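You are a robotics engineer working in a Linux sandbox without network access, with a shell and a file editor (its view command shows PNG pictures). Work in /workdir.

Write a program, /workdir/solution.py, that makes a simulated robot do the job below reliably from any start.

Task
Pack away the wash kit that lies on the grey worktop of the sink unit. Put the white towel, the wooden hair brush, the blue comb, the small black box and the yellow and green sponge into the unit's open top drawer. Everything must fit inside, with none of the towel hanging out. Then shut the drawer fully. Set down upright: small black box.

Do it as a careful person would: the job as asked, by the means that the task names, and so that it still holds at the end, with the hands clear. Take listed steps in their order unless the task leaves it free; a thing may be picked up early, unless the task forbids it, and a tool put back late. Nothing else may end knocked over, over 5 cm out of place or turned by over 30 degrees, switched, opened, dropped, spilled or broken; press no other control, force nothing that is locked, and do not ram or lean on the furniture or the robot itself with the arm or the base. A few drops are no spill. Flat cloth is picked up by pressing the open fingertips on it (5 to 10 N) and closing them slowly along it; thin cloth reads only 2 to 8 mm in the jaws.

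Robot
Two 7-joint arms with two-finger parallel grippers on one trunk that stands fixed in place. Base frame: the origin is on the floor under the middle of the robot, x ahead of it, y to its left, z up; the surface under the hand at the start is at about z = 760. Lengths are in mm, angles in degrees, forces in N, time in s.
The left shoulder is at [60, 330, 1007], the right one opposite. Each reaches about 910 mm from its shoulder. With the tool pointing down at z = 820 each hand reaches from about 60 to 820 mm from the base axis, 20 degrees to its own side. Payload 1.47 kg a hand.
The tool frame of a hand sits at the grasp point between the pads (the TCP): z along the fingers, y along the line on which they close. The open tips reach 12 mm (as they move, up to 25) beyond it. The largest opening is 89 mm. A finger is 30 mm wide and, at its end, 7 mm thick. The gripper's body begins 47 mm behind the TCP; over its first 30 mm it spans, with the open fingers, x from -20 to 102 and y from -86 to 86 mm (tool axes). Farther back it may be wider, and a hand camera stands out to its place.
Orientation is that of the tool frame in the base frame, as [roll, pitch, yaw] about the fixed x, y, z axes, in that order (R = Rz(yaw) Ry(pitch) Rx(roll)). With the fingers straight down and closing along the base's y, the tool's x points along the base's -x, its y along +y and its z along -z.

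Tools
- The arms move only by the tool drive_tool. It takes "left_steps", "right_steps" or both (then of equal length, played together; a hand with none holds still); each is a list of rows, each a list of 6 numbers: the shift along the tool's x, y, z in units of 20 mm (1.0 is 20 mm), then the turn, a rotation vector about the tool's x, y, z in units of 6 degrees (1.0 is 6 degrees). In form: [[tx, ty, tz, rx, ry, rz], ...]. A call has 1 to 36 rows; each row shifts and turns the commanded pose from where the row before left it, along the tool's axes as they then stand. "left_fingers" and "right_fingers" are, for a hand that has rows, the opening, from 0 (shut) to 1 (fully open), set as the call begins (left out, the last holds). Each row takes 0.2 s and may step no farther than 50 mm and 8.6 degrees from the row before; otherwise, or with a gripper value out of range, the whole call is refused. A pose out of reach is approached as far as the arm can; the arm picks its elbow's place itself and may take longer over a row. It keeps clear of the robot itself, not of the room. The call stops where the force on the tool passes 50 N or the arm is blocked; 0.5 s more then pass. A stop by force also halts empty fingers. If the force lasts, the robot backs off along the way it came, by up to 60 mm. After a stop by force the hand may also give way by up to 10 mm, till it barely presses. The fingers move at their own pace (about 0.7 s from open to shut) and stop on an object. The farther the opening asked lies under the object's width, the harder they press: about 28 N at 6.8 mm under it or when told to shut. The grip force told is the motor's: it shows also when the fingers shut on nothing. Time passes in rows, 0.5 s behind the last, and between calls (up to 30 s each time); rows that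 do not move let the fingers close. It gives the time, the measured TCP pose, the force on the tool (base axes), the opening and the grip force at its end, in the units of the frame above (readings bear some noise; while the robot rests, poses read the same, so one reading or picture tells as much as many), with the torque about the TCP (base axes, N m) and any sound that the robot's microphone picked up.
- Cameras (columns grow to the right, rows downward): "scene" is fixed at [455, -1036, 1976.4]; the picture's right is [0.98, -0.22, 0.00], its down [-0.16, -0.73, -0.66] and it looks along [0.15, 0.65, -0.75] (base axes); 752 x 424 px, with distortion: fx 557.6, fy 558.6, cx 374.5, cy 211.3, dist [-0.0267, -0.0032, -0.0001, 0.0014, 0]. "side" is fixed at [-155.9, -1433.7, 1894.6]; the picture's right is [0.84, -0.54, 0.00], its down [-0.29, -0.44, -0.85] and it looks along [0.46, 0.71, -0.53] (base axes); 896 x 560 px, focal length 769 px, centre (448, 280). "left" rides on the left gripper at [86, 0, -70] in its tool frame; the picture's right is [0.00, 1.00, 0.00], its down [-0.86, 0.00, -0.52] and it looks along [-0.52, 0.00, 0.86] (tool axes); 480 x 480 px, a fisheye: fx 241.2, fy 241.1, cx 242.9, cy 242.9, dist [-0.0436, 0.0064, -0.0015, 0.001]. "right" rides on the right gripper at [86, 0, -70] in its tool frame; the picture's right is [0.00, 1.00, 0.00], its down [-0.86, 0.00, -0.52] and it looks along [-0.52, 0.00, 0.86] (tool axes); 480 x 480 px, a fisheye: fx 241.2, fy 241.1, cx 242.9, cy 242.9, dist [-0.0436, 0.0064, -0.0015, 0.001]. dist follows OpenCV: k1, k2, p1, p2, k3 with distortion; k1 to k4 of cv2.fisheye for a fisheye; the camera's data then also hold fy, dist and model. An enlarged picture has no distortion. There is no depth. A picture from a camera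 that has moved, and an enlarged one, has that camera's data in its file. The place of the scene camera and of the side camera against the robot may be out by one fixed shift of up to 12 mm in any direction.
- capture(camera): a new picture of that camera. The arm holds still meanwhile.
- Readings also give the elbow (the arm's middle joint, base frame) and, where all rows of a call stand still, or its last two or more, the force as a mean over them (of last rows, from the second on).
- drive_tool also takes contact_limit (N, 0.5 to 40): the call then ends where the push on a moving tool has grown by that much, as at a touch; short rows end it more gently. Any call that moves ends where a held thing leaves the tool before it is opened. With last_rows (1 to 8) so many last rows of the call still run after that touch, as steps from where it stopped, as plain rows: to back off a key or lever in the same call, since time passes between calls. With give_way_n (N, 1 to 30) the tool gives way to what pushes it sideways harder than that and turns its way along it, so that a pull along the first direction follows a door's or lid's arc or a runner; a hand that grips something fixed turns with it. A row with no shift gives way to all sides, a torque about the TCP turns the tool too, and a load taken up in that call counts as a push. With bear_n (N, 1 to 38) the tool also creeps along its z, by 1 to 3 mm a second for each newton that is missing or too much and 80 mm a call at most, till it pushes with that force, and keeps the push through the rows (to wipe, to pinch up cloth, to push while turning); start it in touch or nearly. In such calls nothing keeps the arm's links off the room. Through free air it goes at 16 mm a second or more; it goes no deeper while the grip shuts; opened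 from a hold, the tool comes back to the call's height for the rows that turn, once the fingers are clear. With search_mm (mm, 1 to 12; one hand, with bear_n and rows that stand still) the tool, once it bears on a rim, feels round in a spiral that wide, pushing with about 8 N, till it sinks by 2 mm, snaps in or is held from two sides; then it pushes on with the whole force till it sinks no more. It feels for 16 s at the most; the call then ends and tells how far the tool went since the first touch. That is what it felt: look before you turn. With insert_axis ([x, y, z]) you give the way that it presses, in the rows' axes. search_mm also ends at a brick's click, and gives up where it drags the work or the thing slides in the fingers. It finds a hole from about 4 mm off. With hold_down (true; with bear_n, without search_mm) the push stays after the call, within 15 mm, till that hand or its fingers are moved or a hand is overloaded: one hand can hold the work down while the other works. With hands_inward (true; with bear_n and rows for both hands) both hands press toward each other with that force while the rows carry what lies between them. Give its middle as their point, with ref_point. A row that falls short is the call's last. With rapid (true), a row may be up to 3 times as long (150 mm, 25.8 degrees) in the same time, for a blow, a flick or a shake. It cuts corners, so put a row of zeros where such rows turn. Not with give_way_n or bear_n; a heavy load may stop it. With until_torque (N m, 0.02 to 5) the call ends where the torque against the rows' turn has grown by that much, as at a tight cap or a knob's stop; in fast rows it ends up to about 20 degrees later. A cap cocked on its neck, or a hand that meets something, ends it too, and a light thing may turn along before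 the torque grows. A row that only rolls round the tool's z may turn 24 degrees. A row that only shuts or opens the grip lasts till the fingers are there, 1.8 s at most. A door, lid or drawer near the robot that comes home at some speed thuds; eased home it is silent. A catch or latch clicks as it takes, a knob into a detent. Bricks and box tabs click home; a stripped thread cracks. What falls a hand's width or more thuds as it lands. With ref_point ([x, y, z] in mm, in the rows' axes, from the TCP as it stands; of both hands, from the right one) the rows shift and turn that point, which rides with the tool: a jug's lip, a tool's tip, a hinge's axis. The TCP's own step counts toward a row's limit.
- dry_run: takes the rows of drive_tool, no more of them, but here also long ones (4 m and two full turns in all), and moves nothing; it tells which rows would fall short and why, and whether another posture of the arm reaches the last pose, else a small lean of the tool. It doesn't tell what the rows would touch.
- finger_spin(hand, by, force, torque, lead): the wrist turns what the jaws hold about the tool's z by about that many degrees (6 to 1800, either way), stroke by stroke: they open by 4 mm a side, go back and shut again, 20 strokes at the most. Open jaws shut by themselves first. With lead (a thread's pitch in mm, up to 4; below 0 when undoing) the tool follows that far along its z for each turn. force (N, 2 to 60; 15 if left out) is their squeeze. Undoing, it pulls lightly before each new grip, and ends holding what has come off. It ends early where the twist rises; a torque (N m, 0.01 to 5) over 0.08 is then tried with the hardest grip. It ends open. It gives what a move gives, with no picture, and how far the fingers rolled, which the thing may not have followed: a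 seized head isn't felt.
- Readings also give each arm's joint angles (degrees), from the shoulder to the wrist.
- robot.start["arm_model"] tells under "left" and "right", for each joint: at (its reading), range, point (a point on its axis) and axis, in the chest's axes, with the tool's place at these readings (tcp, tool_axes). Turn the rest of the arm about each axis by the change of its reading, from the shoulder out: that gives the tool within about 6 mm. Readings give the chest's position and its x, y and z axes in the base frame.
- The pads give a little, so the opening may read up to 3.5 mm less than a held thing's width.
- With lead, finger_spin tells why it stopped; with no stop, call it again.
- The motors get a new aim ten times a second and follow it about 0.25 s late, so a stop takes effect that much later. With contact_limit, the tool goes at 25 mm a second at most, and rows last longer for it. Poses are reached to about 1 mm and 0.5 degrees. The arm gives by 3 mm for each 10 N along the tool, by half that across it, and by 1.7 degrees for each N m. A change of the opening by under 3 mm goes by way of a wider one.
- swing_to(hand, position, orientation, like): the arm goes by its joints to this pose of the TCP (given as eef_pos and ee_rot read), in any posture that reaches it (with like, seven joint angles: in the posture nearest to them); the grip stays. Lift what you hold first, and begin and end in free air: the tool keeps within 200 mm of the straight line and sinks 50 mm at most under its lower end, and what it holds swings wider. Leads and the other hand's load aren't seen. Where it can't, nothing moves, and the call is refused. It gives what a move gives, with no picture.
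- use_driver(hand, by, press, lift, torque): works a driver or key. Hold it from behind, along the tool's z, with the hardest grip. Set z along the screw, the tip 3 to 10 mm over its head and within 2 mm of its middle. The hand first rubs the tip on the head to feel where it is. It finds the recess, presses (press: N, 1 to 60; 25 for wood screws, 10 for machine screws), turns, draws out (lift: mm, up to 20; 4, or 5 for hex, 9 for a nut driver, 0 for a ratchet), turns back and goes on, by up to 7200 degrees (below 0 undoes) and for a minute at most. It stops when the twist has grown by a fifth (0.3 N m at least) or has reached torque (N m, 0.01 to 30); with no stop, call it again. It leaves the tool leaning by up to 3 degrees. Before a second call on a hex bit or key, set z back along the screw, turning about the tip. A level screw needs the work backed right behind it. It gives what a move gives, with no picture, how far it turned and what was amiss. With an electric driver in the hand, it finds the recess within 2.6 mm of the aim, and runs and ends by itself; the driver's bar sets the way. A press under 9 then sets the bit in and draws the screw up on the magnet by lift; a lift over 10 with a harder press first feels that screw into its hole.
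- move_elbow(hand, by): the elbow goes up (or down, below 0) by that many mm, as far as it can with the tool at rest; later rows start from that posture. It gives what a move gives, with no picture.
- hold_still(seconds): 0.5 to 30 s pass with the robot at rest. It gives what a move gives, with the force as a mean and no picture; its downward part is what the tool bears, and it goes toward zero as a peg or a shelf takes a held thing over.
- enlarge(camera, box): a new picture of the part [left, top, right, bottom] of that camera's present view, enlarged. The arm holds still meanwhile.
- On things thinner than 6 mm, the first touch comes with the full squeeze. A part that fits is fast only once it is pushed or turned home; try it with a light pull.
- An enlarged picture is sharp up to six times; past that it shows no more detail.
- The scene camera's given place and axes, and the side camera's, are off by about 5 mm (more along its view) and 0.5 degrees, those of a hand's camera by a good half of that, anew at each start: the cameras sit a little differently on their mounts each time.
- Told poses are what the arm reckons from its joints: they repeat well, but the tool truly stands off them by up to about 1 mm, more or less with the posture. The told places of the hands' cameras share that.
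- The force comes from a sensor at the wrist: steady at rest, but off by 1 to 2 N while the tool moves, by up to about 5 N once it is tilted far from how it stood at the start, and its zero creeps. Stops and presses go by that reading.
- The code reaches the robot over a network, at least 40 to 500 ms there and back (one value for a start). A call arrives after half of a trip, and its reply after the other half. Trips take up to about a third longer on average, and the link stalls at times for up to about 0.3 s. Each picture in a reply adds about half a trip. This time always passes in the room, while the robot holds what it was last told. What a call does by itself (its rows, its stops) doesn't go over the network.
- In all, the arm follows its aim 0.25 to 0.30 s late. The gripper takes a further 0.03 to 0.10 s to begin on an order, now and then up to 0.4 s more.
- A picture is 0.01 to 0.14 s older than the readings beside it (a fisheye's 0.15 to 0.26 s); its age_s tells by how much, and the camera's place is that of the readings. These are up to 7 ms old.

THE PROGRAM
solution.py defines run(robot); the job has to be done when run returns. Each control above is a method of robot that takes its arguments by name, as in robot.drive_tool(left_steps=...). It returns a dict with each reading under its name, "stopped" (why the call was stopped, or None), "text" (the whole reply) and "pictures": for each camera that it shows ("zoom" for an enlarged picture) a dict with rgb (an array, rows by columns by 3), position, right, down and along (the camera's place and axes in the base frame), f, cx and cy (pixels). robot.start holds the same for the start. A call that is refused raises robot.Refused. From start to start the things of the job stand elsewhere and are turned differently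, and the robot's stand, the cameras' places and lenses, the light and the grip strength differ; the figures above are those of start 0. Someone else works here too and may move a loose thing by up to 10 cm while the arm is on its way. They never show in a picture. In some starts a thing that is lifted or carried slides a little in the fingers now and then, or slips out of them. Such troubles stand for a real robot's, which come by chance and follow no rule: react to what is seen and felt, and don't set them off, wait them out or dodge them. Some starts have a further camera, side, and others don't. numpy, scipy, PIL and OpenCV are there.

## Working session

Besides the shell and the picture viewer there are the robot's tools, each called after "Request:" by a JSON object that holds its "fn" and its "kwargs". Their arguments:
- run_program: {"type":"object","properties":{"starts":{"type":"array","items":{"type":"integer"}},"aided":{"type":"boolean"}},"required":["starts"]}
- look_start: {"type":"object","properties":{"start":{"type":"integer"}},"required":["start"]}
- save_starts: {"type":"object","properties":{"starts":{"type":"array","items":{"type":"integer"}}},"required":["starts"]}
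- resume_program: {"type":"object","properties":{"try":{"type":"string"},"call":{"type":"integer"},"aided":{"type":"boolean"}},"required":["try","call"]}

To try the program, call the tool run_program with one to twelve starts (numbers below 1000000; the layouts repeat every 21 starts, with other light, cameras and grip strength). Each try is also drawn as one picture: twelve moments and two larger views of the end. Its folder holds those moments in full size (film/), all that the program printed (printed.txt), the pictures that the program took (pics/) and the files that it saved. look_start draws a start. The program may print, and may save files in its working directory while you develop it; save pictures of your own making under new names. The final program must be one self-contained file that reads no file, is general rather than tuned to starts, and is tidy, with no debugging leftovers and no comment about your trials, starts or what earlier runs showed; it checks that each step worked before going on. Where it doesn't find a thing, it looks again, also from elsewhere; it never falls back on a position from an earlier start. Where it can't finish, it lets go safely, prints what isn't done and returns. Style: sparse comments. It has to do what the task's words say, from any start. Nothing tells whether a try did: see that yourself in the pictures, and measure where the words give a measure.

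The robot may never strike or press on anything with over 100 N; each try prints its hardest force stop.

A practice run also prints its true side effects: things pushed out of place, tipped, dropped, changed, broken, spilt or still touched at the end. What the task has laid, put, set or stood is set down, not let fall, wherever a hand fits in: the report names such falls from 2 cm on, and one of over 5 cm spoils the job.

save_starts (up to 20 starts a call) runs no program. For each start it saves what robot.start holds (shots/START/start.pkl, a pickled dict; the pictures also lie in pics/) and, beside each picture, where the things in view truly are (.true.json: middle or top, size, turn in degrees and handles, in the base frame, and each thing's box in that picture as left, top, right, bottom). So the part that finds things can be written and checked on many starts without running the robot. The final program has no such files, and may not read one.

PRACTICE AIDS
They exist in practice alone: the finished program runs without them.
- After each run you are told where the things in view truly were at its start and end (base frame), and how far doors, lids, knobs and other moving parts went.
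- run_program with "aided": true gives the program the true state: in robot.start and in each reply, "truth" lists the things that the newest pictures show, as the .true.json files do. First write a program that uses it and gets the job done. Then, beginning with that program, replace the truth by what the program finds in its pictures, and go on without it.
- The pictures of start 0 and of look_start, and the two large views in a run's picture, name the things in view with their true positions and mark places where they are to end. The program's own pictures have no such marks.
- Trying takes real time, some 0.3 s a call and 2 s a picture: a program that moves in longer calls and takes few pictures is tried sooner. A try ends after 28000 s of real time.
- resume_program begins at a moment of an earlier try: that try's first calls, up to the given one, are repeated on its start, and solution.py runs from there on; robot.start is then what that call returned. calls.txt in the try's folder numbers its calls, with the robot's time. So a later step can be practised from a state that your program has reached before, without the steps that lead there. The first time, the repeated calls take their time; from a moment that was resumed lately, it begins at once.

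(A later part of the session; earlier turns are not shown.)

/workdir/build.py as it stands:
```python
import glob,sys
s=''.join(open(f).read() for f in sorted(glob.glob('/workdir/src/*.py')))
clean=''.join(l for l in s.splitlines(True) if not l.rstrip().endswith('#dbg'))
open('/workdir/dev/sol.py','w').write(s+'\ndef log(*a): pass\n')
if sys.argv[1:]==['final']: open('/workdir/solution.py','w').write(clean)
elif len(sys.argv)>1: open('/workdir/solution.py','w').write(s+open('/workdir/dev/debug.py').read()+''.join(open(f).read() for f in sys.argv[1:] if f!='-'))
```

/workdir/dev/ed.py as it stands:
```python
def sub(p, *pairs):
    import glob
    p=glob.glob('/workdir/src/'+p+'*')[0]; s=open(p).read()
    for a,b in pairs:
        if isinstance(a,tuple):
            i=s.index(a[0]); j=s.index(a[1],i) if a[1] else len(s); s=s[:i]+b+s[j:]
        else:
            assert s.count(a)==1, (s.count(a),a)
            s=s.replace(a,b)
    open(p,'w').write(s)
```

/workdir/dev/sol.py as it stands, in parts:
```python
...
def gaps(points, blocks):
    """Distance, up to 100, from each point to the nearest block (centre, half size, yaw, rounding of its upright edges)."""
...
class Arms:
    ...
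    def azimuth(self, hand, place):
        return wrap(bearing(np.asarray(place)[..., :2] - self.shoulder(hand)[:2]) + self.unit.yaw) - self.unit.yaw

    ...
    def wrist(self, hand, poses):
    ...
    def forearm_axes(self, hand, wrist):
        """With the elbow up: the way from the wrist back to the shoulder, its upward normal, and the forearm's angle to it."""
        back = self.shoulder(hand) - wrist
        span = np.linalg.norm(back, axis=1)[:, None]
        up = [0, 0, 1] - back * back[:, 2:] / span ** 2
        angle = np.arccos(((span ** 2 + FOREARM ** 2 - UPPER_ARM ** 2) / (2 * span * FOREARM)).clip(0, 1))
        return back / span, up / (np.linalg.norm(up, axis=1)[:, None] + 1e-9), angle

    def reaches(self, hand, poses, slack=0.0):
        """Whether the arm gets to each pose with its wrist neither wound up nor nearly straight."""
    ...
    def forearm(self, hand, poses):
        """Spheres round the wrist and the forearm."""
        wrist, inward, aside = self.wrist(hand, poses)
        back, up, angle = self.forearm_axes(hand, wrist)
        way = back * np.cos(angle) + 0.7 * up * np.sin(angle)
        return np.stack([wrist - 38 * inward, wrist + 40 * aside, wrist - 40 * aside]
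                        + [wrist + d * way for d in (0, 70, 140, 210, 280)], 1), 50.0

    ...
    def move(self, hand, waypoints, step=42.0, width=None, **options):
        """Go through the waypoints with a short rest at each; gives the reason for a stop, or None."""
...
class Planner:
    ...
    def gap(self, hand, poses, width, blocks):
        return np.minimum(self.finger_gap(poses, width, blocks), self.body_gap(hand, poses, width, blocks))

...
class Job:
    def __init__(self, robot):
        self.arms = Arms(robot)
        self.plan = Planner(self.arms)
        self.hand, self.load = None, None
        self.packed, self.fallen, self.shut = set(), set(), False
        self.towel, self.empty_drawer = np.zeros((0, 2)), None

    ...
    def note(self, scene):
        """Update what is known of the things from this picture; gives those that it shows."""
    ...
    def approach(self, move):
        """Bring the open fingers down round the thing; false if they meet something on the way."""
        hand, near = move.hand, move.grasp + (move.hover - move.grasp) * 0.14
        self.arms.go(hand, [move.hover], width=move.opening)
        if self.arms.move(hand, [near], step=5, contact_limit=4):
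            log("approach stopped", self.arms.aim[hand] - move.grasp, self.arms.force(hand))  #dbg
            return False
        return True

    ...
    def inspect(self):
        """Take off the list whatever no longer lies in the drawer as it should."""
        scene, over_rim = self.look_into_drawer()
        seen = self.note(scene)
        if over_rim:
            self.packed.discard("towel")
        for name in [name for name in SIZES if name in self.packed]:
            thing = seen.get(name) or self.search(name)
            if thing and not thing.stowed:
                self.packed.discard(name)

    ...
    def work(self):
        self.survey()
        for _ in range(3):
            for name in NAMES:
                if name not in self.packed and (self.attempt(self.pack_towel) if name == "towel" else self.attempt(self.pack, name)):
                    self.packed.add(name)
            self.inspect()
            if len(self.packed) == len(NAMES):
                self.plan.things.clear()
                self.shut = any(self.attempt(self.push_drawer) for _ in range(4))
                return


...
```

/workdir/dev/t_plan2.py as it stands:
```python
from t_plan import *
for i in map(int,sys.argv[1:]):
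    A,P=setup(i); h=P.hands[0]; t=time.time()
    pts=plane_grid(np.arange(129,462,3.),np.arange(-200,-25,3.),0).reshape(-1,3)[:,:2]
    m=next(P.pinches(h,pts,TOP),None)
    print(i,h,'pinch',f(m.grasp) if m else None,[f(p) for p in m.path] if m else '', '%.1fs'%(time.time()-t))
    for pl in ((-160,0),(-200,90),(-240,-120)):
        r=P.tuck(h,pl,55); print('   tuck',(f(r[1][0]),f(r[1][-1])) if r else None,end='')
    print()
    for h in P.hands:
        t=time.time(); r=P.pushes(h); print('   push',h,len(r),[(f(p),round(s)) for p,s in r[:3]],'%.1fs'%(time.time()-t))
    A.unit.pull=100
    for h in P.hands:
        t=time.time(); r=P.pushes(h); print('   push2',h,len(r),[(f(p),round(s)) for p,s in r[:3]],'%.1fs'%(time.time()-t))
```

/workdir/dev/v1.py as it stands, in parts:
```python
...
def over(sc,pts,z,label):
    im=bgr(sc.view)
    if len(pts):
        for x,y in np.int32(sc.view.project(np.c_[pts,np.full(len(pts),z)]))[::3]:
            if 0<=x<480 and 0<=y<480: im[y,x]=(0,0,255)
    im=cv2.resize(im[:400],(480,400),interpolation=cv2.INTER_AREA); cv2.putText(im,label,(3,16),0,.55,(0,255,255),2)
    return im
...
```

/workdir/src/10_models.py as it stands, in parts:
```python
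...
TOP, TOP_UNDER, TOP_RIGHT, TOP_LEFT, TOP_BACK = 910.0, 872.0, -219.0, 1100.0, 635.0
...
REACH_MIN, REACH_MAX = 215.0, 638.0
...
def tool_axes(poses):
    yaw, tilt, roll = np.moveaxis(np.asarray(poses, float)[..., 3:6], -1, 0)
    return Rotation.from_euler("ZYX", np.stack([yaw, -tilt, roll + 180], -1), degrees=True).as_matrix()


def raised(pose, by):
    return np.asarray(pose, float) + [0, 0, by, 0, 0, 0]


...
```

```bash
cd /workdir/dev && cat L debug.py; ./L 16.4 220 | tail -60; grep -n "reach" ../runs/016_start0/log.txt | cut -c1-170 | head -40
```

```text
#!/bin/bash
# L run.start : the log without routine lines
f=$(ls -d /workdir/runs/$(printf %03d ${1%.*})_start${1#*.})
grep -v -E " (reach|rim) " $f/log.txt | cut -c1-${2:-190}


import pickle as _pickle
_JOB = None
def _fmt(x):
    if isinstance(x, (float, np.floating)): return "%.0f" % x if abs(x) >= 10 else "%.1f" % x
    if isinstance(x, (list, tuple, np.ndarray)): return "(" + " ".join(_fmt(y) for y in x) + ")"
    return str(x)
def log(*a):
    print("%5.1f" % _JOB.arms.reading.get("clock", 0), *map(_fmt, a), file=open("log.txt", "a"))
_PICS = []
def log_start(job):
    global _JOB
    _JOB = job
    take = job.arms.picture
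    def picture(camera, box=None):
        view = take(camera, box)
        u = job.arms.unit
        _PICS.append(dict(camera=camera, width=job.arms.width(camera) if camera in SHOULDER else None, clock=job.arms.reading.get("clock"),
                          unit=u and (u.x, u.y, u.yaw, u.pull, u.mounts), truth=getattr(job.arms, "shot", {}).get("truth")))
        _pickle.dump(_PICS, open("pics.pkl", "wb"))
        return view
    job.arms.picture = picture
_NAMES = {'brush': 'wooden hair brush', 'comb': 'comb', 'box': 'small black box', 'sponge': 'sponge'}
def log_seen(job, seen):
    T = {t["name"]: t for t in getattr(job.arms, "shot", {}).get("truth") or []}
    out = []
    for n, f in seen.items():
        s = "%s%s%s e%.1f" % (n, _fmt([*f.place, f.yaw]), "" if f.upright else "!", f.error)
        t = T.get(_NAMES[n])
        if t:
            c = job.arms.unit.point(t["centre"])
            if n == "sponge":
                k = np.array(t["corners"])[:, :2]; y = bearing(max((k[1] - k[0], k[2] - k[1]), key=np.linalg.norm))
            else: y = t["yaw"] + (90 if n == "box" else 0)
            y -= job.arms.unit.yaw
            d = f.place - c[:2] - (45.5 * heading(y) if n == "brush" else 0)
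            s += " d(%.0f %.0f %.0f)" % (*d, wrap(f.yaw - y, {"brush": 360, "box": 90}.get(n, 180)))
        out.append(s)
    log("seen#%d" % len(_PICS), " | ".join(out))
def log_held(job, move, thing):
    if "truth" not in job.arms.robot.start or not job.holds(move, thing): return
    job.arms.picture(move.hand)
    t = [t for t in job.arms.shot["truth"] if t["name"] == _NAMES[thing.name]]
    if not t: return log("held ?", thing.name)
    p = job.arms.measured(move.hand); t = t[0]
    was = (thing.world(np.array([-45.5 * (thing.name == "brush"), 0, thing.size[2] / 2])) - move.grasp[:3]) @ tool_axes(move.grasp)
    log("held", thing.name, (job.arms.unit.point(t["centre"]) - p[:3]) @ tool_axes(p) - was, "tilt", t.get("tilt"))
166.5 seen#18 brush(-226 -93 284) e2.9 d(-1 0 -2) | comb(61 45 98) e4.0 d(0 -1 -2)
166.5 no move brush
171.6 seen#19 brush(-231 -90 280) e3.5 d(-6 3 -6) | comb(62 46 -82) e4.2 d(2 -0 -2) | box(328 275 63) e1.3 d(-0 -2 -1) | sponge(183 237 42) e3.6 d(-1 0 -1)
171.6 no move brush
177.3 seen#20 brush(-230 -88 281) e3.0 d(-5 5 -5) | comb(59 46 100) e1.8 d(-2 0 -0) | box(328 273 62) e1.3 d(-0 -3 -1)
177.3 move comb (59 46 934 -80 0.0 0.0) 66 12 (28 40 934 0.0 0.0 0.0) 4
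188.1 lower -2.4 (-0.7 -0.0 1.0) 66 stopped in row 8 (left hand): the force on the tool changed by as much
191.2 grip comb (0.2 0.3 -0.8 0.1 0.1 -0.1) 40 23 (-0.8 -0.1 0.1)
195.9 carried (28 40 946 -0.2 0.2 0.4) 40 23 (-0.6 0.3 0.2) None
195.9 held comb (1.3 -0.1 -1.2) tilt 1
198.6 lower -0.7 (-0.6 0.1 1.0) 40 stopped in row 9 (left hand): the force on the tool changed by as much
201.5 seen#23 comb(30 38 179) e1.7 d(-0 -2 -1) | sponge(184 233 44) e2.9 d(0 -3 1)
201.5 elbow (39 22 -23 80 8.1 80 61)
203.3 elbow (39 22 -23 80 8.1 80 61) (-0.6 0.9 -0.3 0.0 0.0 0.0)
204.8 seen#24 comb(30 37 179) e1.7 d(-0 -2 -1)
204.8 elbow (44 17 -21 88 6.1 77 66)
206.7 elbow (44 17 -21 88 6.1 77 66) (-0.6 0.9 -0.4 0.1 -0.0 0.2)
208.0 move comb (-25 38 920 -1.2 0.0 0.0) 66 26 (-113 2.6 784 -90 0.0 0.0) 5
217.2 grip comb (-1.0 0.4 -0.6 0.2 -0.0 0.2) 40 23 (-0.6 0.1 0.6)
222.7 carried (-113 2.9 902 -90 0.3 -0.2) 40 23 (-0.5 0.1 0.2) None
222.7 held comb (-0.3 -0.1 0.2) tilt 1
230.5 lower -1.3 (-0.2 0.2 0.6) 40 stopped in row 9 (left hand): the force on the tool changed by as much
233.6 seen#27 brush(-223 -89 282) e3.0 d(1 4 -4) | comb(-114 -49 271) e2.7 d(-1 3 0)
241.1 seen#28 box(330 275 62) e1.4 d(1 -2 -2)
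241.1 seen#29 box(330 274 63) e1.1 d(2 -2 -0)
241.1 elbow (16 35 -35 63 -0.6 88 92)
245.6 elbow (7.8 33 -21 63 -8.6 88 96) (0.3 -2.8 2.2 -0.2 0.1 0.0)
250.4 move box (323 278 945 -27 40 0.0) 60 12 (71 27 945 -60 40 0.0) 4
259.4 grip box (-0.4 0.5 -0.3 0.1 0.1 0.1) 34 23 (-0.6 0.8 0.0)
265.1 carried (71 28 956 -60 40 0.1) 34 23 (0.2 1.1 2.8) None
265.1 held box (-3.3 -0.4 12) tilt 0
266.7 lower 11 (-0.1 1.2 1.5) 34 stopped in row 4 (left hand): the force on the tool changed by as much
269.8 seen#32 box(76 16 30) e1.0 d(-2 -0 -1)
269.8 seen#33 box(75 17 30) e0.5 d(-3 0 -0)
273.6 seen#34 brush(-230 -88 280) e3.1 d(-6 5 -6) | box(76 16 30) e1.0 d(-2 -1 -1)
273.6 seen#35 box(76 16 29) e0.4 d(-2 -1 -1)
277.7 move box (76 16 941 -61 0.0 0.0) 60 12 (-191 100 791 -90 0.0 0.0) 5
286.8 grip box (0.4 -0.2 -0.3 -0.2 -0.4 0.2) 34 23 (-0.4 -0.2 0.4)
292.3 carried (-190 100 908 -90 -0.3 -0.1) 34 23 (-0.3 0.1 0.0) None
292.3 held box (-0.3 -0.9 -0.5) tilt 0
299.9 lower -0.4 (-0.4 -0.3 0.7) 34 stopped in row 8 (left hand): the force on the tool changed by as much
303.1 seen#38 brush(-231 -90 281) e4.0 d(-7 3 -5) | comb(-115 -51 89) e3.1 d(-3 0 -2) | box(-191 101 -0.8) e0.9 d(-2 -1 -0)
303.1 seen#39 box(-191 102 0.5) e1.1 d(-2 -0 1)
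309.9 seen#40 sponge(186 235 42) e1.4 d(2 -1 -0)
312.3 move sponge (186 235 936 42 0.0 0.0) 86 12 (-113 94 786 -90 0.0 0.0) 5
321.0 grip sponge (1.2 -2.6 2.7 -0.5 0.1 -0.4) 41 10 (-0.9 0.6 4.6)
327.3 carried (-113 94 903 -90 -0.1 0.1) 40 9.4 (-0.6 0.1 0.2) None
327.3 held sponge (-1.3 -1.0 6.0) tilt None
334.8 lower 3.3 (-0.3 0.7 2.1) 41 stopped in row 7 (left hand): the force on the tool changed by as much
338.2 seen#43 brush(-231 -91 282) e3.4 d(-7 2 -5) | comb(-114 -51 90) e3.1 d(-2 1 -0) | box(-191 102 179) e1.0 d(-2 0 -0) | sponge(-114 95 89) e1.3 d(-2 -2 -0)
341.2 heap 15 ((-101 -70) (49 59)) False
341.2 seen#44 brush(-225 -86 282) e3.0 d(-1 8 -4) | comb(-116 -50 90) e1.9 d(-3 1 -1) | box(-190 104 180)! e2.9 d(-1 1 0) | sponge(-115 98 89) e1.7 d(-3 1 0)
344.7 seen#45 brush(-231 -91 281) e4.0 d(-7 3 -6) | comb(-114 -51 90) e3.1 d(-1 1 -0) | box(-191 102 179) e1.0 d(-3 -0 -0) | sponge(-116 95 90) e1.7 d(-3 -2 0)
344.7 seen#46 box(-191 102 0.5) e1.0 d(-2 0 1) | sponge(-117 96 90) e3.3 d(-5 -1 1)
348.5 heap 15 ((-149 -70) (52 62)) False
348.5 seen#47 brush(-224 -84 -78) e3.1 d(0 9 -4) | comb(-114 -49 90) e1.9 d(-2 3 -1) | box(-189 105 180)! e2.9 d(0 3 0) | sponge(-114 99 90) e1.8 d(-1 2 1)
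352.1 seen#48 brush(-231 -90 281) e3.9 d(-7 3 -6) | comb(-113 -49 270) e3.4 d(-1 2 -0) | box(-191 102 -1.2) e1.1 d(-2 -0 -1) | sponge(-115 95 90) e1.8 d(-3 -2 1)
352.1 seen#49 box(-191 102 1.2) e1.1 d(-2 0 2) | sponge(-117 96 90) e3.2 d(-4 -1 1)
355.8 heap 15 ((-152 -70) (52 59)) False
355.8 seen#50 brush(-224 -85 282) e3.0 d(0 8 -4) | comb(-114 -49 270) e1.9 d(-1 2 -1) | box(-189 105 -1.0)! e3.0 d(0 3 -0) | sponge(-114 99 90) e1.8 d(-1 2 1)
5: 14.6 reach right (-176 5.0 1066 -7.7 31 0.0) 1 (16 -35 -7.8 115 -4.5 100 -172)
6: 20.8 reach right (186 185 1186 24 31 0.0) 1 (-34 -56 20 152 27 53 -22)
9: 26.1 reach right (209 -14 1175 -33 41 0.0) 1 (-6.1 34 28 49 -11 70 -9.5)
16: 28.7 reach right (236 -95 1034 -11 25 0.0) 1 (-3.2 28 5.9 62 -29 58 42)
22: 71.1 reach right (145 -72 1195 -10 41 0.0) 1 (-22 -33 14 155 24 30 -26)
26: 76.4 reach right (-177 5.0 1066 -7.6 31 0.0) 1 (-29 11 20 85 -5.6 43 2.8)
31: 79.2 reach right (-212 -12 935 0.0 0.0 0.0) 1 (-23 -54 11 154 17 49 -14)
36: 97.2 reach right (-177 5.0 1066 -7.6 31 0.0) 1 (-31 -32 19 151 22 42 -28)
41: 98.8 reach right (-137 -0.8 937 0.0 10 0.0) 1 (-30 -55 16 153 23 51 -19)
44:114.1 reach right (-177 5.0 1066 -7.6 31 0.0) 1 (-138 46 133 150 -43 51 24)
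49:115.7 reach right (176 47 1042 17 15 0.0) 1 (-146 62 152 151 -41 61 33)
53:122.7 reach right (176 46 1042 18 15 0.0) 1 (-4.7 35 4.4 60 2.1 70 -18)
56:134.2 reach right (176 46 1042 18 15 0.0) 1 (-5.1 35 4.7 61 2.1 70 -19)
58:134.2 reach right (111 29 1041 17 0.0 0.0) 1 (-5.1 35 4.7 61 2.1 70 -19)
60:138.1 reach right (111 28 1041 17 0.0 0.0) 1 (-4.1 34 3.1 58 -1.5 88 -19)
67:168.0 reach right (192 140 1035 0.4 20 0.0) 1 (-3.8 -21 -7.5 151 -3.5 50 82)
69:172.6 reach right (192 141 1035 0.0 20 0.0) 1 (3.5 34 6.8 65 -7.8 61 11)
77:197.1 reach right (-24 38 1020 0.2 0.0 0.0) 1 (-7.1 -1.4 5.6 114 0.6 48 -1.8)
79:199.6 reach right (-24 39 1020 -0.1 0.0 0.0) 1 (-7.0 2.4 5.4 105 -0.1 72 -1.2)
86:227.6 reach right (259 280 1019 53 55 0.0) 2 (-17 -2.6 -4.8 134 -0.2 48 -111)
89:234.0 reach right (259 279 1019 52 55 0.0) 1 (3.4 46 12 62 46 38 -72)
98:258.8 reach right (98 19 1041 1.5 0.0 0.0) 1 (-10 -3.8 14 132 51 -4.0 -47)
103:266.3 reach right (97 19 1041 1.1 0.0 0.0) 1 (-17 33 23 62 -13 88 2.2)
113:298.8 reach right (267 241 1016 -27 55 0.0) 2 (-13 -22 22 151 9.8 51 -89)
115:305.4 reach right (266 242 1016 -27 55 0.0) 1 (26 48 -10 58 -47 44 76)
122:327.5 reach right (77 18 1036 -0.2 0.0 0.0) None (-26 5.8 17 106 -154 -15 148)
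124:327.5 reach right (83 18 1037 -0.2 -5.0 -0.0) None (-26 5.8 17 106 -154 -15 148)
126:327.5 reach right (72 18 1037 -0.2 5.0 0.0) None (-26 5.8 17 106 -154 -15 148)
128:327.5 reach right (66 18 1037 -0.2 10 0.0) None (-26 5.8 17 106 -154 -15 148)
130:327.5 reach right (97 18 1036 -0.2 0.0 0.0) None (-26 5.8 17 106 -154 -15 148)
132:327.5 reach right (57 18 1036 -0.2 0.0 0.0) None (-26 5.8 17 106 -154 -15 148)
134:327.5 reach right (61 18 1037 -0.2 15 0.0) 1 (-26 5.8 17 106 -154 -15 148)
138:356.8 reach right (77 18 1036 -0.4 0.0 0.0) None (1.5 53 -28 26 -154 -87 170)
142:362.0 reach right (82 18 1037 -0.4 -5.0 -0.0) None (1.9 53 -29 27 -154 -87 170)
146:366.8 reach right (71 18 1037 -0.4 5.0 0.0) None (1.9 53 -29 27 -154 -87 170)
150:371.6 reach right (66 18 1037 -0.4 10 0.0) None (1.9 53 -29 27 -154 -87 170)
154:376.5 reach right (97 18 1036 -0.4 0.0 0.0) None (1.9 53 -29 27 -154 -87 170)
158:381.4 reach right (57 18 1036 -0.4 0.0 0.0) None (1.9 53 -29 27 -154 -87 170)
162:386.1 reach right (60 18 1037 -0.4 15 0.0) 1 (1.9 53 -29 27 -154 -87 170)
169:413.1 reach right (-177 5.0 1066 -7.6 31 0.0) 1 (8.8 22 -18 105 -155 -59 68)
```

```bash
cd /workdir/dev && cat > /tmp/e.py <<'E'
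from ed import sub
sub('60',("""        shifts = (0,) if thing.upright else (-4, 4)
        return ([(turn, shift, width, 3, 0) for turn in (0, 180) for shift in shifts]
                + [(turn, 0, length, 3, 0) for turn in (90, 270)])""",
"""        shifts, height = ((0,), 6) if thing.upright else ((-4, 4), 3)
        return ([(turn, shift, width, height, 0) for turn in (0, 180) for shift in shifts]
                + [(turn, 0, length, height, 0) for turn in (90, 270)])"""),
("usable = (cost < cost.min() + limit) & arms.reaches(hand, poses) & arms.reaches(hand, raised(poses, TOP + 40 - base))",
 "usable = (cost < cost.min() + limit) & arms.reaches(hand, poses) & arms.reaches(hand, raised(poses, TOP + 40 - base))\n        usable &= arms.wrist_bent(hand, poses, 30)"),
("""        return (self.arms.reaches(move.hand, poses, 3).all() and gaps(load, blocks).min() > 6
                and self.gap(move.hand, poses, move.width, blocks).min() > 4)""",
"""        return (self.arms.reaches(move.hand, poses, 3).all() and self.arms.wrist_bent(move.hand, poses, 22).all()
                and gaps(load, blocks).min() > 6 and self.gap(move.hand, poses, move.width, blocks).min() > 4)"""))
sub('50',(("    def reaches(self","    def forearm(self"),'''    def reaches(self, hand, poses, slack=0.0):
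        """Whether the arm gets to each pose without winding up its wrist."""
        poses = np.atleast_2d(poses)
        stretch, twist = self.stretch(hand, poses), np.abs(poses[:, 3] - self.azimuth(hand, poses))
        return (stretch > REACH_MIN - 4 * slack) & (stretch < REACH_MAX + slack) & (twist < 135 + 12 * slack)

    def wrist_bent(self, hand, poses, least):
        """Whether the hand points at least this far below the forearm's line; a straight wrist may flip over."""
        down = tool_axes(poses)[..., 2]
        back, up, angle = self.forearm_axes(hand, self.wrist(hand, poses)[0])
        angle = angle + np.radians(12.5)
        straight = -np.sum(down * (back * np.cos(angle) + up * np.sin(angle)), 1)
        upward = np.sum(down * (up * np.cos(angle) - back * np.sin(angle)), 1)
        return (straight < np.cos(np.radians(least))) & (upward < 0.5 * np.sqrt(1 - straight.clip(-1, 1) ** 2))

'''))
E
python3 /tmp/e.py 2>&1 || PYTHONPATH=. python3 /tmp/e.py; cd .. && python3 build.py && cd dev && (python3 t_plan.py 0 1 2 3 4 5 6 7 8 9 10 > /tmp/p1.txt & python3 t_plan.py 11 12 13 14 15 16 17 18 19 20 > /tmp/p2.txt; wait); cat /tmp/p1.txt /tmp/p2.txt | grep -E "^[0-9]|NO|box" | cut -c1-130
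```

```text
Traceback (most recent call last):
  File "/tmp/e.py", line 1, in <module>
    from ed import sub
ModuleNotFoundError: No module named 'ed'
0 [('right', 1), ('left', 1)] ['(-167 5 1066 -7 31 0)', '(185 186 1186 22 31 0)', '(205 -20 1175 -28 41 0)']
   box right (289 315 942 52 55) o60 s629 j43 h12 n4 d0 -> (66 15 942 30 55) s368 FETCH route 1 0.1s
   box right (76 21 942 30 -5) o60 s566 j43 h12 n5 d0 -> (-190 101 792 90 -5) s260  route 1 0.1s
1 [('left', 1), ('right', 1)] ['(-135 37 1066 -83 31 0)', '(185 214 1186 -21 31 0)', '(255 21 1175 -73 41 0)']
   box left (371 217 942 -45 5) o60 s601 j11 h42 n5 d0 -> (-190 71 792 -90 5) s403  route 1 0.1s
2 [('left', 1), ('right', 1)] ['(-135 37 1066 -83 31 0)', '(185 214 1186 -21 31 0)', '(255 21 1175 -73 41 0)']
   box left (217 311 941 -63 0) o60 s453 j43 h12 n5 d0 -> (-190 100 791 -90 0) s396  route 1 0.1s
3 [('left', 1), ('right', 1)] ['(-144 35 1066 -68 31 0)', '(182 202 1186 -3 31 0)', '(256 -31 1186 -50 31 0)']
   box left (57 270 942 -32 -5) o60 s379 j43 h12 n5 d0 -> (-190 99 792 -90 -5) s285  route 1 0.1s
4 [('left', 1), ('right', 1)] ['(-135 37 1066 -83 31 0)', '(185 214 1186 -21 31 0)', '(255 21 1175 -73 41 0)']
   box left (330 275 941 -27 0) o60 s561 j7 h12 n6 d0 -> (-190 100 791 -90 0) s396  route 1 0.1s
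5 [('left', 1), ('right', 1)] ['(-135 37 1066 -83 31 0)', '(185 214 1186 -21 31 0)', '(255 21 1175 -73 41 0)']
   box left (130 84 941 -67 0) o56 s544 j43 h12 n5 d0 -> (-190 100 791 -90 0) s396  route 1 0.1s
6 [('left', 1), ('right', 1)] ['(-135 37 1066 -83 31 0)', '(185 214 1186 -21 31 0)', '(255 21 1175 -73 41 0)']
   box left (403 122 945 22 40) o60 s619 j21 h12 n4 d0 -> (68 -1 945 -30 40) s452 FETCH route 1 0.2s
   box left (75 -5 941 -30 0) o60 s591 j43 h12 n5 d0 -> (-190 100 791 -90 0) s396  route 1 0.1s
7 [('left', 1), ('right', 1)] ['(-135 37 1066 -83 31 0)', '(185 214 1186 -21 31 0)', '(255 21 1175 -73 41 0)']
   box left (260 237 941 -12 0) o56 s525 j39 h12 n5 d0 -> (-190 100 791 -90 0) s396  route 1 0.1s
8 [('left', 1), ('right', 1)] ['(-135 37 1066 -83 31 0)', '(185 214 1186 -21 31 0)', '(255 21 1175 -73 41 0)']
   box left (378 125 944 -12 45) o72 s521 j7 h12 n4 d0 -> (91 -3 944 -10 45) s493 FETCH route 1 0.3s
   box left (99 -4 942 -30 5) o60 s582 j43 h12 n5 d0 -> (-190 71 792 -90 5) s403  route 1 0.1s
9 [('left', 1), ('right', 1)] ['(-135 37 1066 -83 31 0)', '(185 214 1186 -21 31 0)', '(255 21 1175 -73 41 0)']
   box left (166 316 941 -52 0) o56 s412 j43 h12 n5 d0 -> (-190 100 791 -90 0) s396  route 1 0.1s
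10 [('left', 1), ('right', 1)] ['(-135 37 1066 -83 31 0)', '(185 214 1186 -21 31 0)', '(255 21 1175 -73 41 0)']
   box left (295 336 941 -11 0) o60 s505 j39 h12 n5 d0 -> (-190 100 791 -90 0) s396  route 1 0.1s
11 [('left', 1), ('right', 1)] ['(-135 37 1066 -83 31 0)', '(185 214 1186 -21 31 0)', '(255 21 1175 -73 41 0)']
   box left (292 253 944 -136 -15) o49 s528 j7 h12 n4 d0 -> (77 42 944 -60 -15) s619 FETCH route 1 0.7s
   box left (75 45 941 -60 0) o60 s548 j43 h12 n5 d0 -> (-190 100 791 -90 0) s396  route 1 0.1s
12 [('right', 1), ('left', 1)] ['(-167 5 1066 -7 31 0)', '(185 186 1186 22 31 0)', '(205 -20 1175 -28 41 0)']
   box right (300 51 945 -11 35) o60 s622 j43 h12 n4 d0 -> (69 16 945 30 35) s419 FETCH route 1 0.1s
   box right (76 21 942 30 -5) o60 s566 j43 h12 n5 d0 -> (-190 101 792 90 -5) s260  route 1 0.1s
13 [('right', 1), ('left', 1)] ['(-167 4 1066 -7 31 0)', '(147 156 1175 31 41 0)', '(199 -35 1175 -17 41 0)']
   box right (240 8 944 40 45) o60 s626 j43 h12 n4 d0 -> (67 -9 944 30 45) s444 FETCH route 1 0.1s
   box right (74 -6 942 30 5) o60 s576 j43 h12 n5 d0 -> (-190 101 792 -90 5) s308  route 1 0.1s
14 [('left', 1), ('right', 1)] ['(-135 37 1066 -83 31 0)', '(185 214 1186 -21 31 0)', '(255 21 1175 -73 41 0)']
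   box left (200 334 941 35 0) o60 s428 j36 h12 n5 d0 -> (-190 100 791 -90 0) s396  route 1 0.1s
15 [('left', 1), ('right', 1)] ['(-135 37 1066 -83 31 0)', '(185 214 1186 -21 31 0)', '(255 21 1175 -73 41 0)']
   box left (186 60 941 -10 0) o56 s593 j43 h12 n5 d0 -> (-190 100 791 -90 0) s396  route 1 0.1s
16 [('left', 1), ('right', 1)] ['(-135 37 1066 -83 31 0)', '(185 214 1186 -21 31 0)', '(255 21 1175 -73 41 0)']
   box left (157 117 941 -83 0) o60 s533 j43 h12 n5 d0 -> (-190 100 791 -90 0) s396  route 1 0.1s
17 [('left', 1), ('right', 1)] ['(-135 37 1066 -83 31 0)', '(185 214 1186 -21 31 0)', '(255 21 1175 -73 41 0)']
   box left (387 140 944 -57 15) o56 s615 j10 h12 n4 d0 -> (73 23 944 -60 15) s500 FETCH route 1 0.1s
   box left (75 20 941 -60 0) o56 s569 j43 h12 n5 d0 -> (-190 100 791 -90 0) s396  route 1 0.1s
18 [('left', 1), ('right', 1)] ['(-135 37 1066 -83 31 0)', '(185 214 1186 -21 31 0)', '(255 21 1175 -73 41 0)']
   box left (161 225 941 -58 0) o60 s461 j43 h12 n5 d0 -> (-190 100 791 -90 0) s396  route 1 0.1s
19 [('right', 1), ('left', 1)] ['(-167 4 1066 -7 31 0)', '(147 156 1175 31 41 0)', '(199 -35 1175 -17 41 0)']
   box right (194 287 945 -10 35) o60 s616 j43 h12 n4 d0 -> (69 16 945 30 35) s466 FETCH route 1 0.1s
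   box right (74 19 942 30 5) o60 s574 j43 h12 n5 d0 -> (-190 101 792 -90 5) s308  route 1 0.1s
20 [('left', 1), ('right', 1)] ['(-135 37 1066 -83 31 0)', '(185 214 1186 -21 31 0)', '(255 21 1175 -73 41 0)']
   box left (195 309 941 -67 0) o60 s437 j33 h12 n5 d0 -> (-190 100 791 -90 0) s396  route 1 0.1s
```

```bash
cd /workdir/dev && cat > /tmp/e.py <<'E'
from ed import sub
sub('70',("        self.packed, self.fallen, self.shut = set(), set(), False\n",
          "        self.packed, self.fallen, self.touched, self.shut = set(), set(), False, False\n"),
("""        hand, near = move.hand, move.grasp + (move.hover - move.grasp) * 0.14
""","""        hand, near = move.hand, move.grasp + (move.hover - move.grasp) * 0.14
        self.touched = True
"""),
("""        seen = self.note(scene)
        if over_rim:""","""        seen, self.touched = self.note(scene), False
        if over_rim:"""),
("""            self.inspect()
            if len""","""            if self.touched:
                self.inspect()
            if len"""))
E
PYTHONPATH=. python3 /tmp/e.py; cd .. && python3 build.py && python3 build.py - && cd dev && python3 t_plan2.py 0 1 3 13 | grep -v push | cut -c1-230
```

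```text
0 right pinch (279 -112 939 -12 30 0) ['(269 -110 989 -12 30 0)', '(279 -112 1162 -12 50 0)', '(-117 0 1162 0 30 0)', '(-117 0 910 0 30 0)', '(-70 0 812 0 35 0)'] 0.2s
   tuck ('(-179 0 787 0 10 0)', '(-70 0 790 0 35 0)')   tuck ('(-214 70 785 20 0 0)', '(-68 66 790 20 35 0)')   tuck ('(-249 -70 788 0 -15 0)', '(-70 -70 790 0 35 0)')
1 left pinch (295 -74 939 -53 30 0) ['(289 -66 989 -53 30 0)', '(295 -74 1173 -53 55 0)', '(-117 0 1173 0 30 0)', '(-117 0 910 0 30 0)', '(-70 0 812 0 35 0)'] 0.2s
   tuck ('(-183 0 789 0 25 0)', '(-35 0 789 0 50 0)')   tuck ('(-214 70 785 20 0 0)', '(-33 66 789 20 50 0)')   tuck ('(-249 -70 788 0 -15 0)', '(-35 -70 789 0 50 0)')
3 left pinch (282 -77 938 -41 20 0) ['(282 -77 988 -41 20 0)', '(282 -77 1181 -41 40 0)', '(-117 0 1181 0 30 0)', '(-117 0 910 0 30 0)', '(-70 0 812 0 35 0)'] 0.2s
   tuck ('(-183 0 789 0 25 0)', '(-35 0 789 0 50 0)')   tuck ('(-214 70 785 20 0 0)', '(-33 66 789 20 50 0)')   tuck ('(-249 -70 788 0 -15 0)', '(-35 -70 789 0 50 0)')
13 right pinch (231 -112 939 -12 30 0) ['(221 -110 989 -12 30 0)', '(231 -112 1206 -12 55 0)', '(-117 0 1206 0 30 0)', '(-117 0 910 0 30 0)', '(-70 0 812 0 35 0)'] 0.2s
   tuck ('(-179 0 787 0 10 0)', '(-70 0 790 0 35 0)')   tuck ('(-214 70 785 20 0 0)', '(-68 66 790 20 35 0)')   tuck ('(-249 -70 788 0 -15 0)', '(-70 -70 790 0 35 0)')
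```

Request:
{"fn": "run_program", "kwargs": {"starts": [43,45,50,53,55,59], "aided": true}}

```text
start 43: the program ran to its end; ended at 440 s after 222 calls; force stops 0; side effects: none; picture: runs/019_start43/film.png
truly, at the start (base frame, mm): white neck towel middle [898.0, 196.0, 913.0], its own corners [[708.0, 151.0, 920.0], [826.0, 22.0, 913.0], [1072.0, 246.0, 920.0], [954.0, 374.0, 913.0]], 100% lying open; top wash unit drawer inside top [581.0, 43.0, 760.0], turned -45.0 degrees; wooden hair brush middle [807.0, 407.0, 928.0], turned 64.0 degrees; comb middle [555.0, 353.0, 912.0], turned -111.0 degrees; sponge middle [601.0, 177.0, 926.0]; small black box middle [715.0, 483.0, 930.0], turned 0.0 degrees; top wash unit drawer middle [535.0, -2.0, 780.0], slid to 350.0 (shut 0.0, open 475.0)
truly, at the end (base frame, mm): white neck towel middle [888.0, 313.0, 778.0], its own corners [[764.0, 342.0, 777.0], [861.0, 243.0, 765.0], [946.0, 315.0, 762.0], [832.0, 321.0, 762.0]], 33% lying open; wooden hair brush middle [753.0, 143.0, 778.0], turned -44.0 degrees; comb middle [810.0, 200.0, 761.0], turned 135.0 degrees; sponge middle [706.0, 303.0, 776.0]; small black box middle [647.0, 250.0, 779.0], turned -45.0 degrees; top wash unit drawer middle [782.0, 245.0, 780.0], slid to 0.0 (shut 0.0, open 475.0); second wash unit drawer middle [782.0, 245.0, 636.0], slid to 0.0 (shut 0.0, open 475.0)
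truly, parts that move: top wash unit drawer slides from 0 (shut) to 475 (open) mm: 350 at the start, -0 to 350 on the way, 0 at the end; tap lever turns from 0 (shut) to 40 (open) degrees: -0 at the start, -0 to -0 on the way, -0 at the end; tap spout turns from 0 (shut) to 60 (open) degrees: 0 at the start, 0 to 0 on the way, 0 at the end; second wash unit drawer slides from 0 (shut) to 475 (open) mm: 0 at the start, 0 to 0 on the way, 0 at the end; third wash unit drawer slides from 0 (shut) to 475 (open) mm: 0 at the start, 0 to 0 on the way, 0 at the end; right wash unit sink cupboard door turns from 0 (shut) to 94 (open) degrees: 0 at the start, 0 to 0 on the way, 0 at the end
The wash kit is packed and the drawer is shut.

start 45: the program ran to its end; ended at 352 s after 167 calls; force stops 0; side effects: none; picture: runs/019_start45/film.png
truly, at the start (base frame, mm): white neck towel middle [597.0, 924.0, 913.0], its own corners [[494.0, 757.0, 920.0], [669.0, 749.0, 913.0], [684.0, 1081.0, 920.0], [511.0, 1089.0, 913.0]], 100% lying open; top wash unit drawer inside top [480.0, 591.0, 760.0], turned 0.0 degrees; wooden hair brush middle [421.0, 841.0, 928.0], turned 77.0 degrees; comb middle [295.0, 888.0, 912.0], turned 93.0 degrees; sponge middle [189.0, 807.0, 926.0]; small black box middle [209.0, 682.0, 930.0], turned 58.0 degrees; top wash unit drawer middle [480.0, 527.0, 780.0], slid to 350.0 (shut 0.0, open 475.0)
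truly, at the end (base frame, mm): white neck towel middle [487.0, 1003.0, 782.0], its own corners [[419.0, 900.0, 762.0], [527.0, 931.0, 762.0], [510.0, 1044.0, 762.0], [481.0, 985.0, 762.0]], 31% lying open; wooden hair brush middle [534.0, 782.0, 778.0], turned 2.0 degrees; comb middle [533.0, 861.0, 761.0], turned 0.0 degrees; sponge middle [387.0, 865.0, 776.0]; small black box middle [384.0, 785.0, 779.0], turned 0.0 degrees; top wash unit drawer middle [480.0, 877.0, 780.0], slid to 0.0 (shut 0.0, open 475.0); second wash unit drawer middle [480.0, 877.0, 636.0], slid to 0.0 (shut 0.0, open 475.0)
truly, parts that move: top wash unit drawer slides from 0 (shut) to 475 (open) mm: 350 at the start, -0 to 350 on the way, 0 at the end; second wash unit drawer slides from 0 (shut) to 475 (open) mm: 0 at the start, 0 to 0 on the way, 0 at the end; third wash unit drawer slides from 0 (shut) to 475 (open) mm: 0 at the start, 0 to 0 on the way, 0 at the end
The wash kit is packed and the drawer is shut.

start 50: the program ran to its end; ended at 420 s after 203 calls; force stops 0; side effects: none; picture: runs/019_start50/film.png
truly, at the start (base frame, mm): white neck towel middle [898.0, 196.0, 913.0], its own corners [[708.0, 151.0, 920.0], [826.0, 22.0, 913.0], [1072.0, 246.0, 920.0], [954.0, 374.0, 913.0]], 100% lying open; top wash unit drawer inside top [581.0, 43.0, 760.0], turned -45.0 degrees; wooden hair brush middle [711.0, 291.0, 928.0], turned -165.0 degrees; comb middle [581.0, 381.0, 912.0], turned 179.0 degrees; sponge middle [598.0, 175.0, 926.0]; small black box middle [791.0, 428.0, 930.0], turned 13.0 degrees; top wash unit drawer middle [535.0, -2.0, 780.0], slid to 350.0 (shut 0.0, open 475.0)
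truly, at the end (base frame, mm): white neck towel middle [884.0, 313.0, 780.0], its own corners [[768.0, 311.0, 762.0], [846.0, 239.0, 762.0], [930.0, 310.0, 762.0], [830.0, 305.0, 762.0]], 28% lying open; wooden hair brush middle [752.0, 145.0, 778.0], turned 133.0 degrees; comb middle [817.0, 205.0, 761.0], turned 135.0 degrees; sponge middle [706.0, 302.0, 776.0]; small black box middle [671.0, 227.0, 779.0], turned -45.0 degrees; top wash unit drawer middle [782.0, 245.0, 780.0], slid to -0.0 (shut 0.0, open 475.0); second wash unit drawer middle [782.0, 245.0, 636.0], slid to 0.0 (shut 0.0, open 475.0)
truly, parts that move: top wash unit drawer slides from 0 (shut) to 475 (open) mm: 350 at the start, -0 to 350 on the way, -0 at the end; second wash unit drawer slides from 0 (shut) to 475 (open) mm: 0 at the start, 0 to 0 on the way, 0 at the end; third wash unit drawer slides from 0 (shut) to 475 (open) mm: 0 at the start, 0 to 0 on the way, 0 at the end; tap lever turns from 0 (shut) to 40 (open) degrees: -0 at the start, -0 to -0 on the way, -0 at the end; right wash unit sink cupboard door turns from 0 (shut) to 94 (open) degrees: 0 at the start, 0 to 0 on the way, 0 at the end
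The wash kit is packed and the drawer is shut.

start 53: the program ran to its end; ended at 296 s after 189 calls; force stops 0; side effects: none; picture: runs/019_start53/film.png
truly, at the start (base frame, mm): white neck towel middle [898.0, 196.0, 913.0], its own corners [[708.0, 151.0, 920.0], [826.0, 22.0, 913.0], [1072.0, 246.0, 920.0], [954.0, 374.0, 913.0]], 100% lying open; top wash unit drawer inside top [581.0, 43.0, 760.0], turned -45.0 degrees; wooden hair brush middle [670.0, 203.0, 928.0], turned -115.0 degrees; comb middle [592.0, 284.0, 912.0], turned -150.0 degrees; sponge middle [460.0, 310.0, 926.0]; small black box middle [633.0, 456.0, 930.0], turned 89.0 degrees; top wash unit drawer middle [535.0, -2.0, 780.0], slid to 350.0 (shut 0.0, open 475.0)
truly, at the end (base frame, mm): white neck towel middle [655.0, 78.0, 778.0], its own corners [[531.0, 127.0, 779.0], [648.0, 59.0, 764.0], [724.0, 102.0, 763.0], [586.0, 67.0, 769.0]], 33% lying open; top wash unit drawer inside top [581.0, 43.0, 760.0], turned -45.0 degrees; wooden hair brush middle [505.0, -102.0, 778.0], turned 132.0 degrees; comb middle [573.0, -40.0, 761.0], turned 135.0 degrees; sponge middle [459.0, 57.0, 776.0]; small black box middle [633.0, 456.0, 930.0], turned 89.0 degrees; top wash unit drawer middle [535.0, -2.0, 780.0], slid to 350.0 (shut 0.0, open 475.0); measuring jug middle [725.0, 555.0, 982.0], turned -135.0 degrees
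truly, parts that move: top wash unit drawer slides from 0 (shut) to 475 (open) mm: 350 at the start, 350 to 350 on the way, 350 at the end; second wash unit drawer slides from 0 (shut) to 475 (open) mm: 0 at the start, 0 to 0 on the way, 0 at the end; third wash unit drawer slides from 0 (shut) to 475 (open) mm: 0 at the start, 0 to 0 on the way, 0 at the end; tap lever turns from 0 (shut) to 40 (open) degrees: -0 at the start, -0 to -0 on the way, -0 at the end; tap spout turns from 0 (shut) to 60 (open) degrees: 0 at the start, 0 to 0 on the way, 0 at the end
Not done: the black box is not packed; the drawer is not shut

start 55: the program ran to its end; ended at 371 s after 195 calls; force stops 0; side effects: none; picture: runs/019_start55/film.png
truly, at the start (base frame, mm): white neck towel middle [924.0, -496.0, 913.0], its own corners [[757.0, -394.0, 920.0], [749.0, -569.0, 913.0], [1082.0, -584.0, 920.0], [1089.0, -410.0, 913.0]], 100% lying open; top wash unit drawer inside top [591.0, -380.0, 760.0], turned -90.0 degrees; wooden hair brush middle [688.0, -346.0, 928.0], turned 88.0 degrees; comb middle [819.0, -198.0, 912.0], turned -9.0 degrees; sponge middle [730.0, -71.0, 926.0]; small black box middle [872.0, -366.0, 930.0], turned -140.0 degrees; top wash unit drawer middle [527.0, -380.0, 780.0], slid to 350.0 (shut 0.0, open 475.0)
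truly, at the end (base frame, mm): white neck towel middle [970.0, -390.0, 777.0], its own corners [[883.0, -359.0, 762.0], [910.0, -421.0, 771.0], [998.0, -456.0, 762.0], [915.0, -328.0, 762.0]], 35% lying open; wooden hair brush middle [795.0, -427.0, 778.0], turned 88.0 degrees; comb middle [875.0, -423.0, 764.0], turned 91.0 degrees; sponge middle [863.0, -284.0, 776.0]; small black box middle [787.0, -282.0, 779.0], turned 90.0 degrees; top wash unit drawer middle [877.0, -380.0, 780.0], slid to 0.0 (shut 0.0, open 475.0); second wash unit drawer middle [877.0, -380.0, 636.0], slid to 0.0 (shut 0.0, open 475.0)
truly, parts that move: top wash unit drawer slides from 0 (shut) to 475 (open) mm: 350 at the start, -0 to 350 on the way, 0 at the end; second wash unit drawer slides from 0 (shut) to 475 (open) mm: 0 at the start, 0 to 0 on the way, 0 at the end; third wash unit drawer slides from 0 (shut) to 475 (open) mm: 0 at the start, 0 to 0 on the way, 0 at the end
The wash kit is packed and the drawer is shut.

start 59: the program ran to its end; ended at 313 s after 184 calls; force stops 0; side effects: none; picture: runs/019_start59/film.png
truly, at the start (base frame, mm): white neck towel middle [898.0, 196.0, 913.0], its own corners [[708.0, 151.0, 920.0], [826.0, 22.0, 913.0], [1072.0, 246.0, 920.0], [954.0, 374.0, 913.0]], 100% lying open; top wash unit drawer inside top [581.0, 43.0, 760.0], turned -45.0 degrees; wooden hair brush middle [732.0, 262.0, 928.0], turned 53.0 degrees; comb middle [591.0, 294.0, 912.0], turned -138.0 degrees; sponge middle [549.0, 441.0, 926.0]; small black box middle [783.0, 440.0, 930.0], turned 78.0 degrees; top wash unit drawer middle [535.0, -2.0, 780.0], slid to 350.0 (shut 0.0, open 475.0)
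truly, at the end (base frame, mm): white neck towel middle [888.0, 316.0, 781.0], its own corners [[773.0, 343.0, 781.0], [876.0, 248.0, 767.0], [942.0, 325.0, 762.0], [834.0, 309.0, 762.0]], 31% lying open; wooden hair brush middle [752.0, 136.0, 778.0], turned -17.0 degrees; comb middle [812.0, 200.0, 761.0], turned 133.0 degrees; sponge middle [707.0, 303.0, 776.0]; small black box middle [648.0, 251.0, 779.0], turned 45.0 degrees; top wash unit drawer middle [782.0, 245.0, 780.0], slid to 0.0 (shut 0.0, open 475.0); second wash unit drawer middle [782.0, 245.0, 636.0], slid to 0.0 (shut 0.0, open 475.0)
truly, parts that move: top wash unit drawer slides from 0 (shut) to 475 (open) mm: 350 at the start, -0 to 350 on the way, 0 at the end; second wash unit drawer slides from 0 (shut) to 475 (open) mm: 0 at the start, 0 to 0 on the way, 0 at the end; third wash unit drawer slides from 0 (shut) to 475 (open) mm: 0 at the start, 0 to 0 on the way, 0 at the end; tap lever turns from 0 (shut) to 40 (open) degrees: -0 at the start, -0 to -0 on the way, -0 at the end; tap spout turns from 0 (shut) to 60 (open) degrees: 0 at the start, 0 to 0 on the way, 0 at the end; right wash unit sink cupboard door turns from 0 (shut) to 94 (open) degrees: 0 at the start, 0 to 0 on the way, 0 at the end
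The wash kit is packed and the drawer is shut.
```

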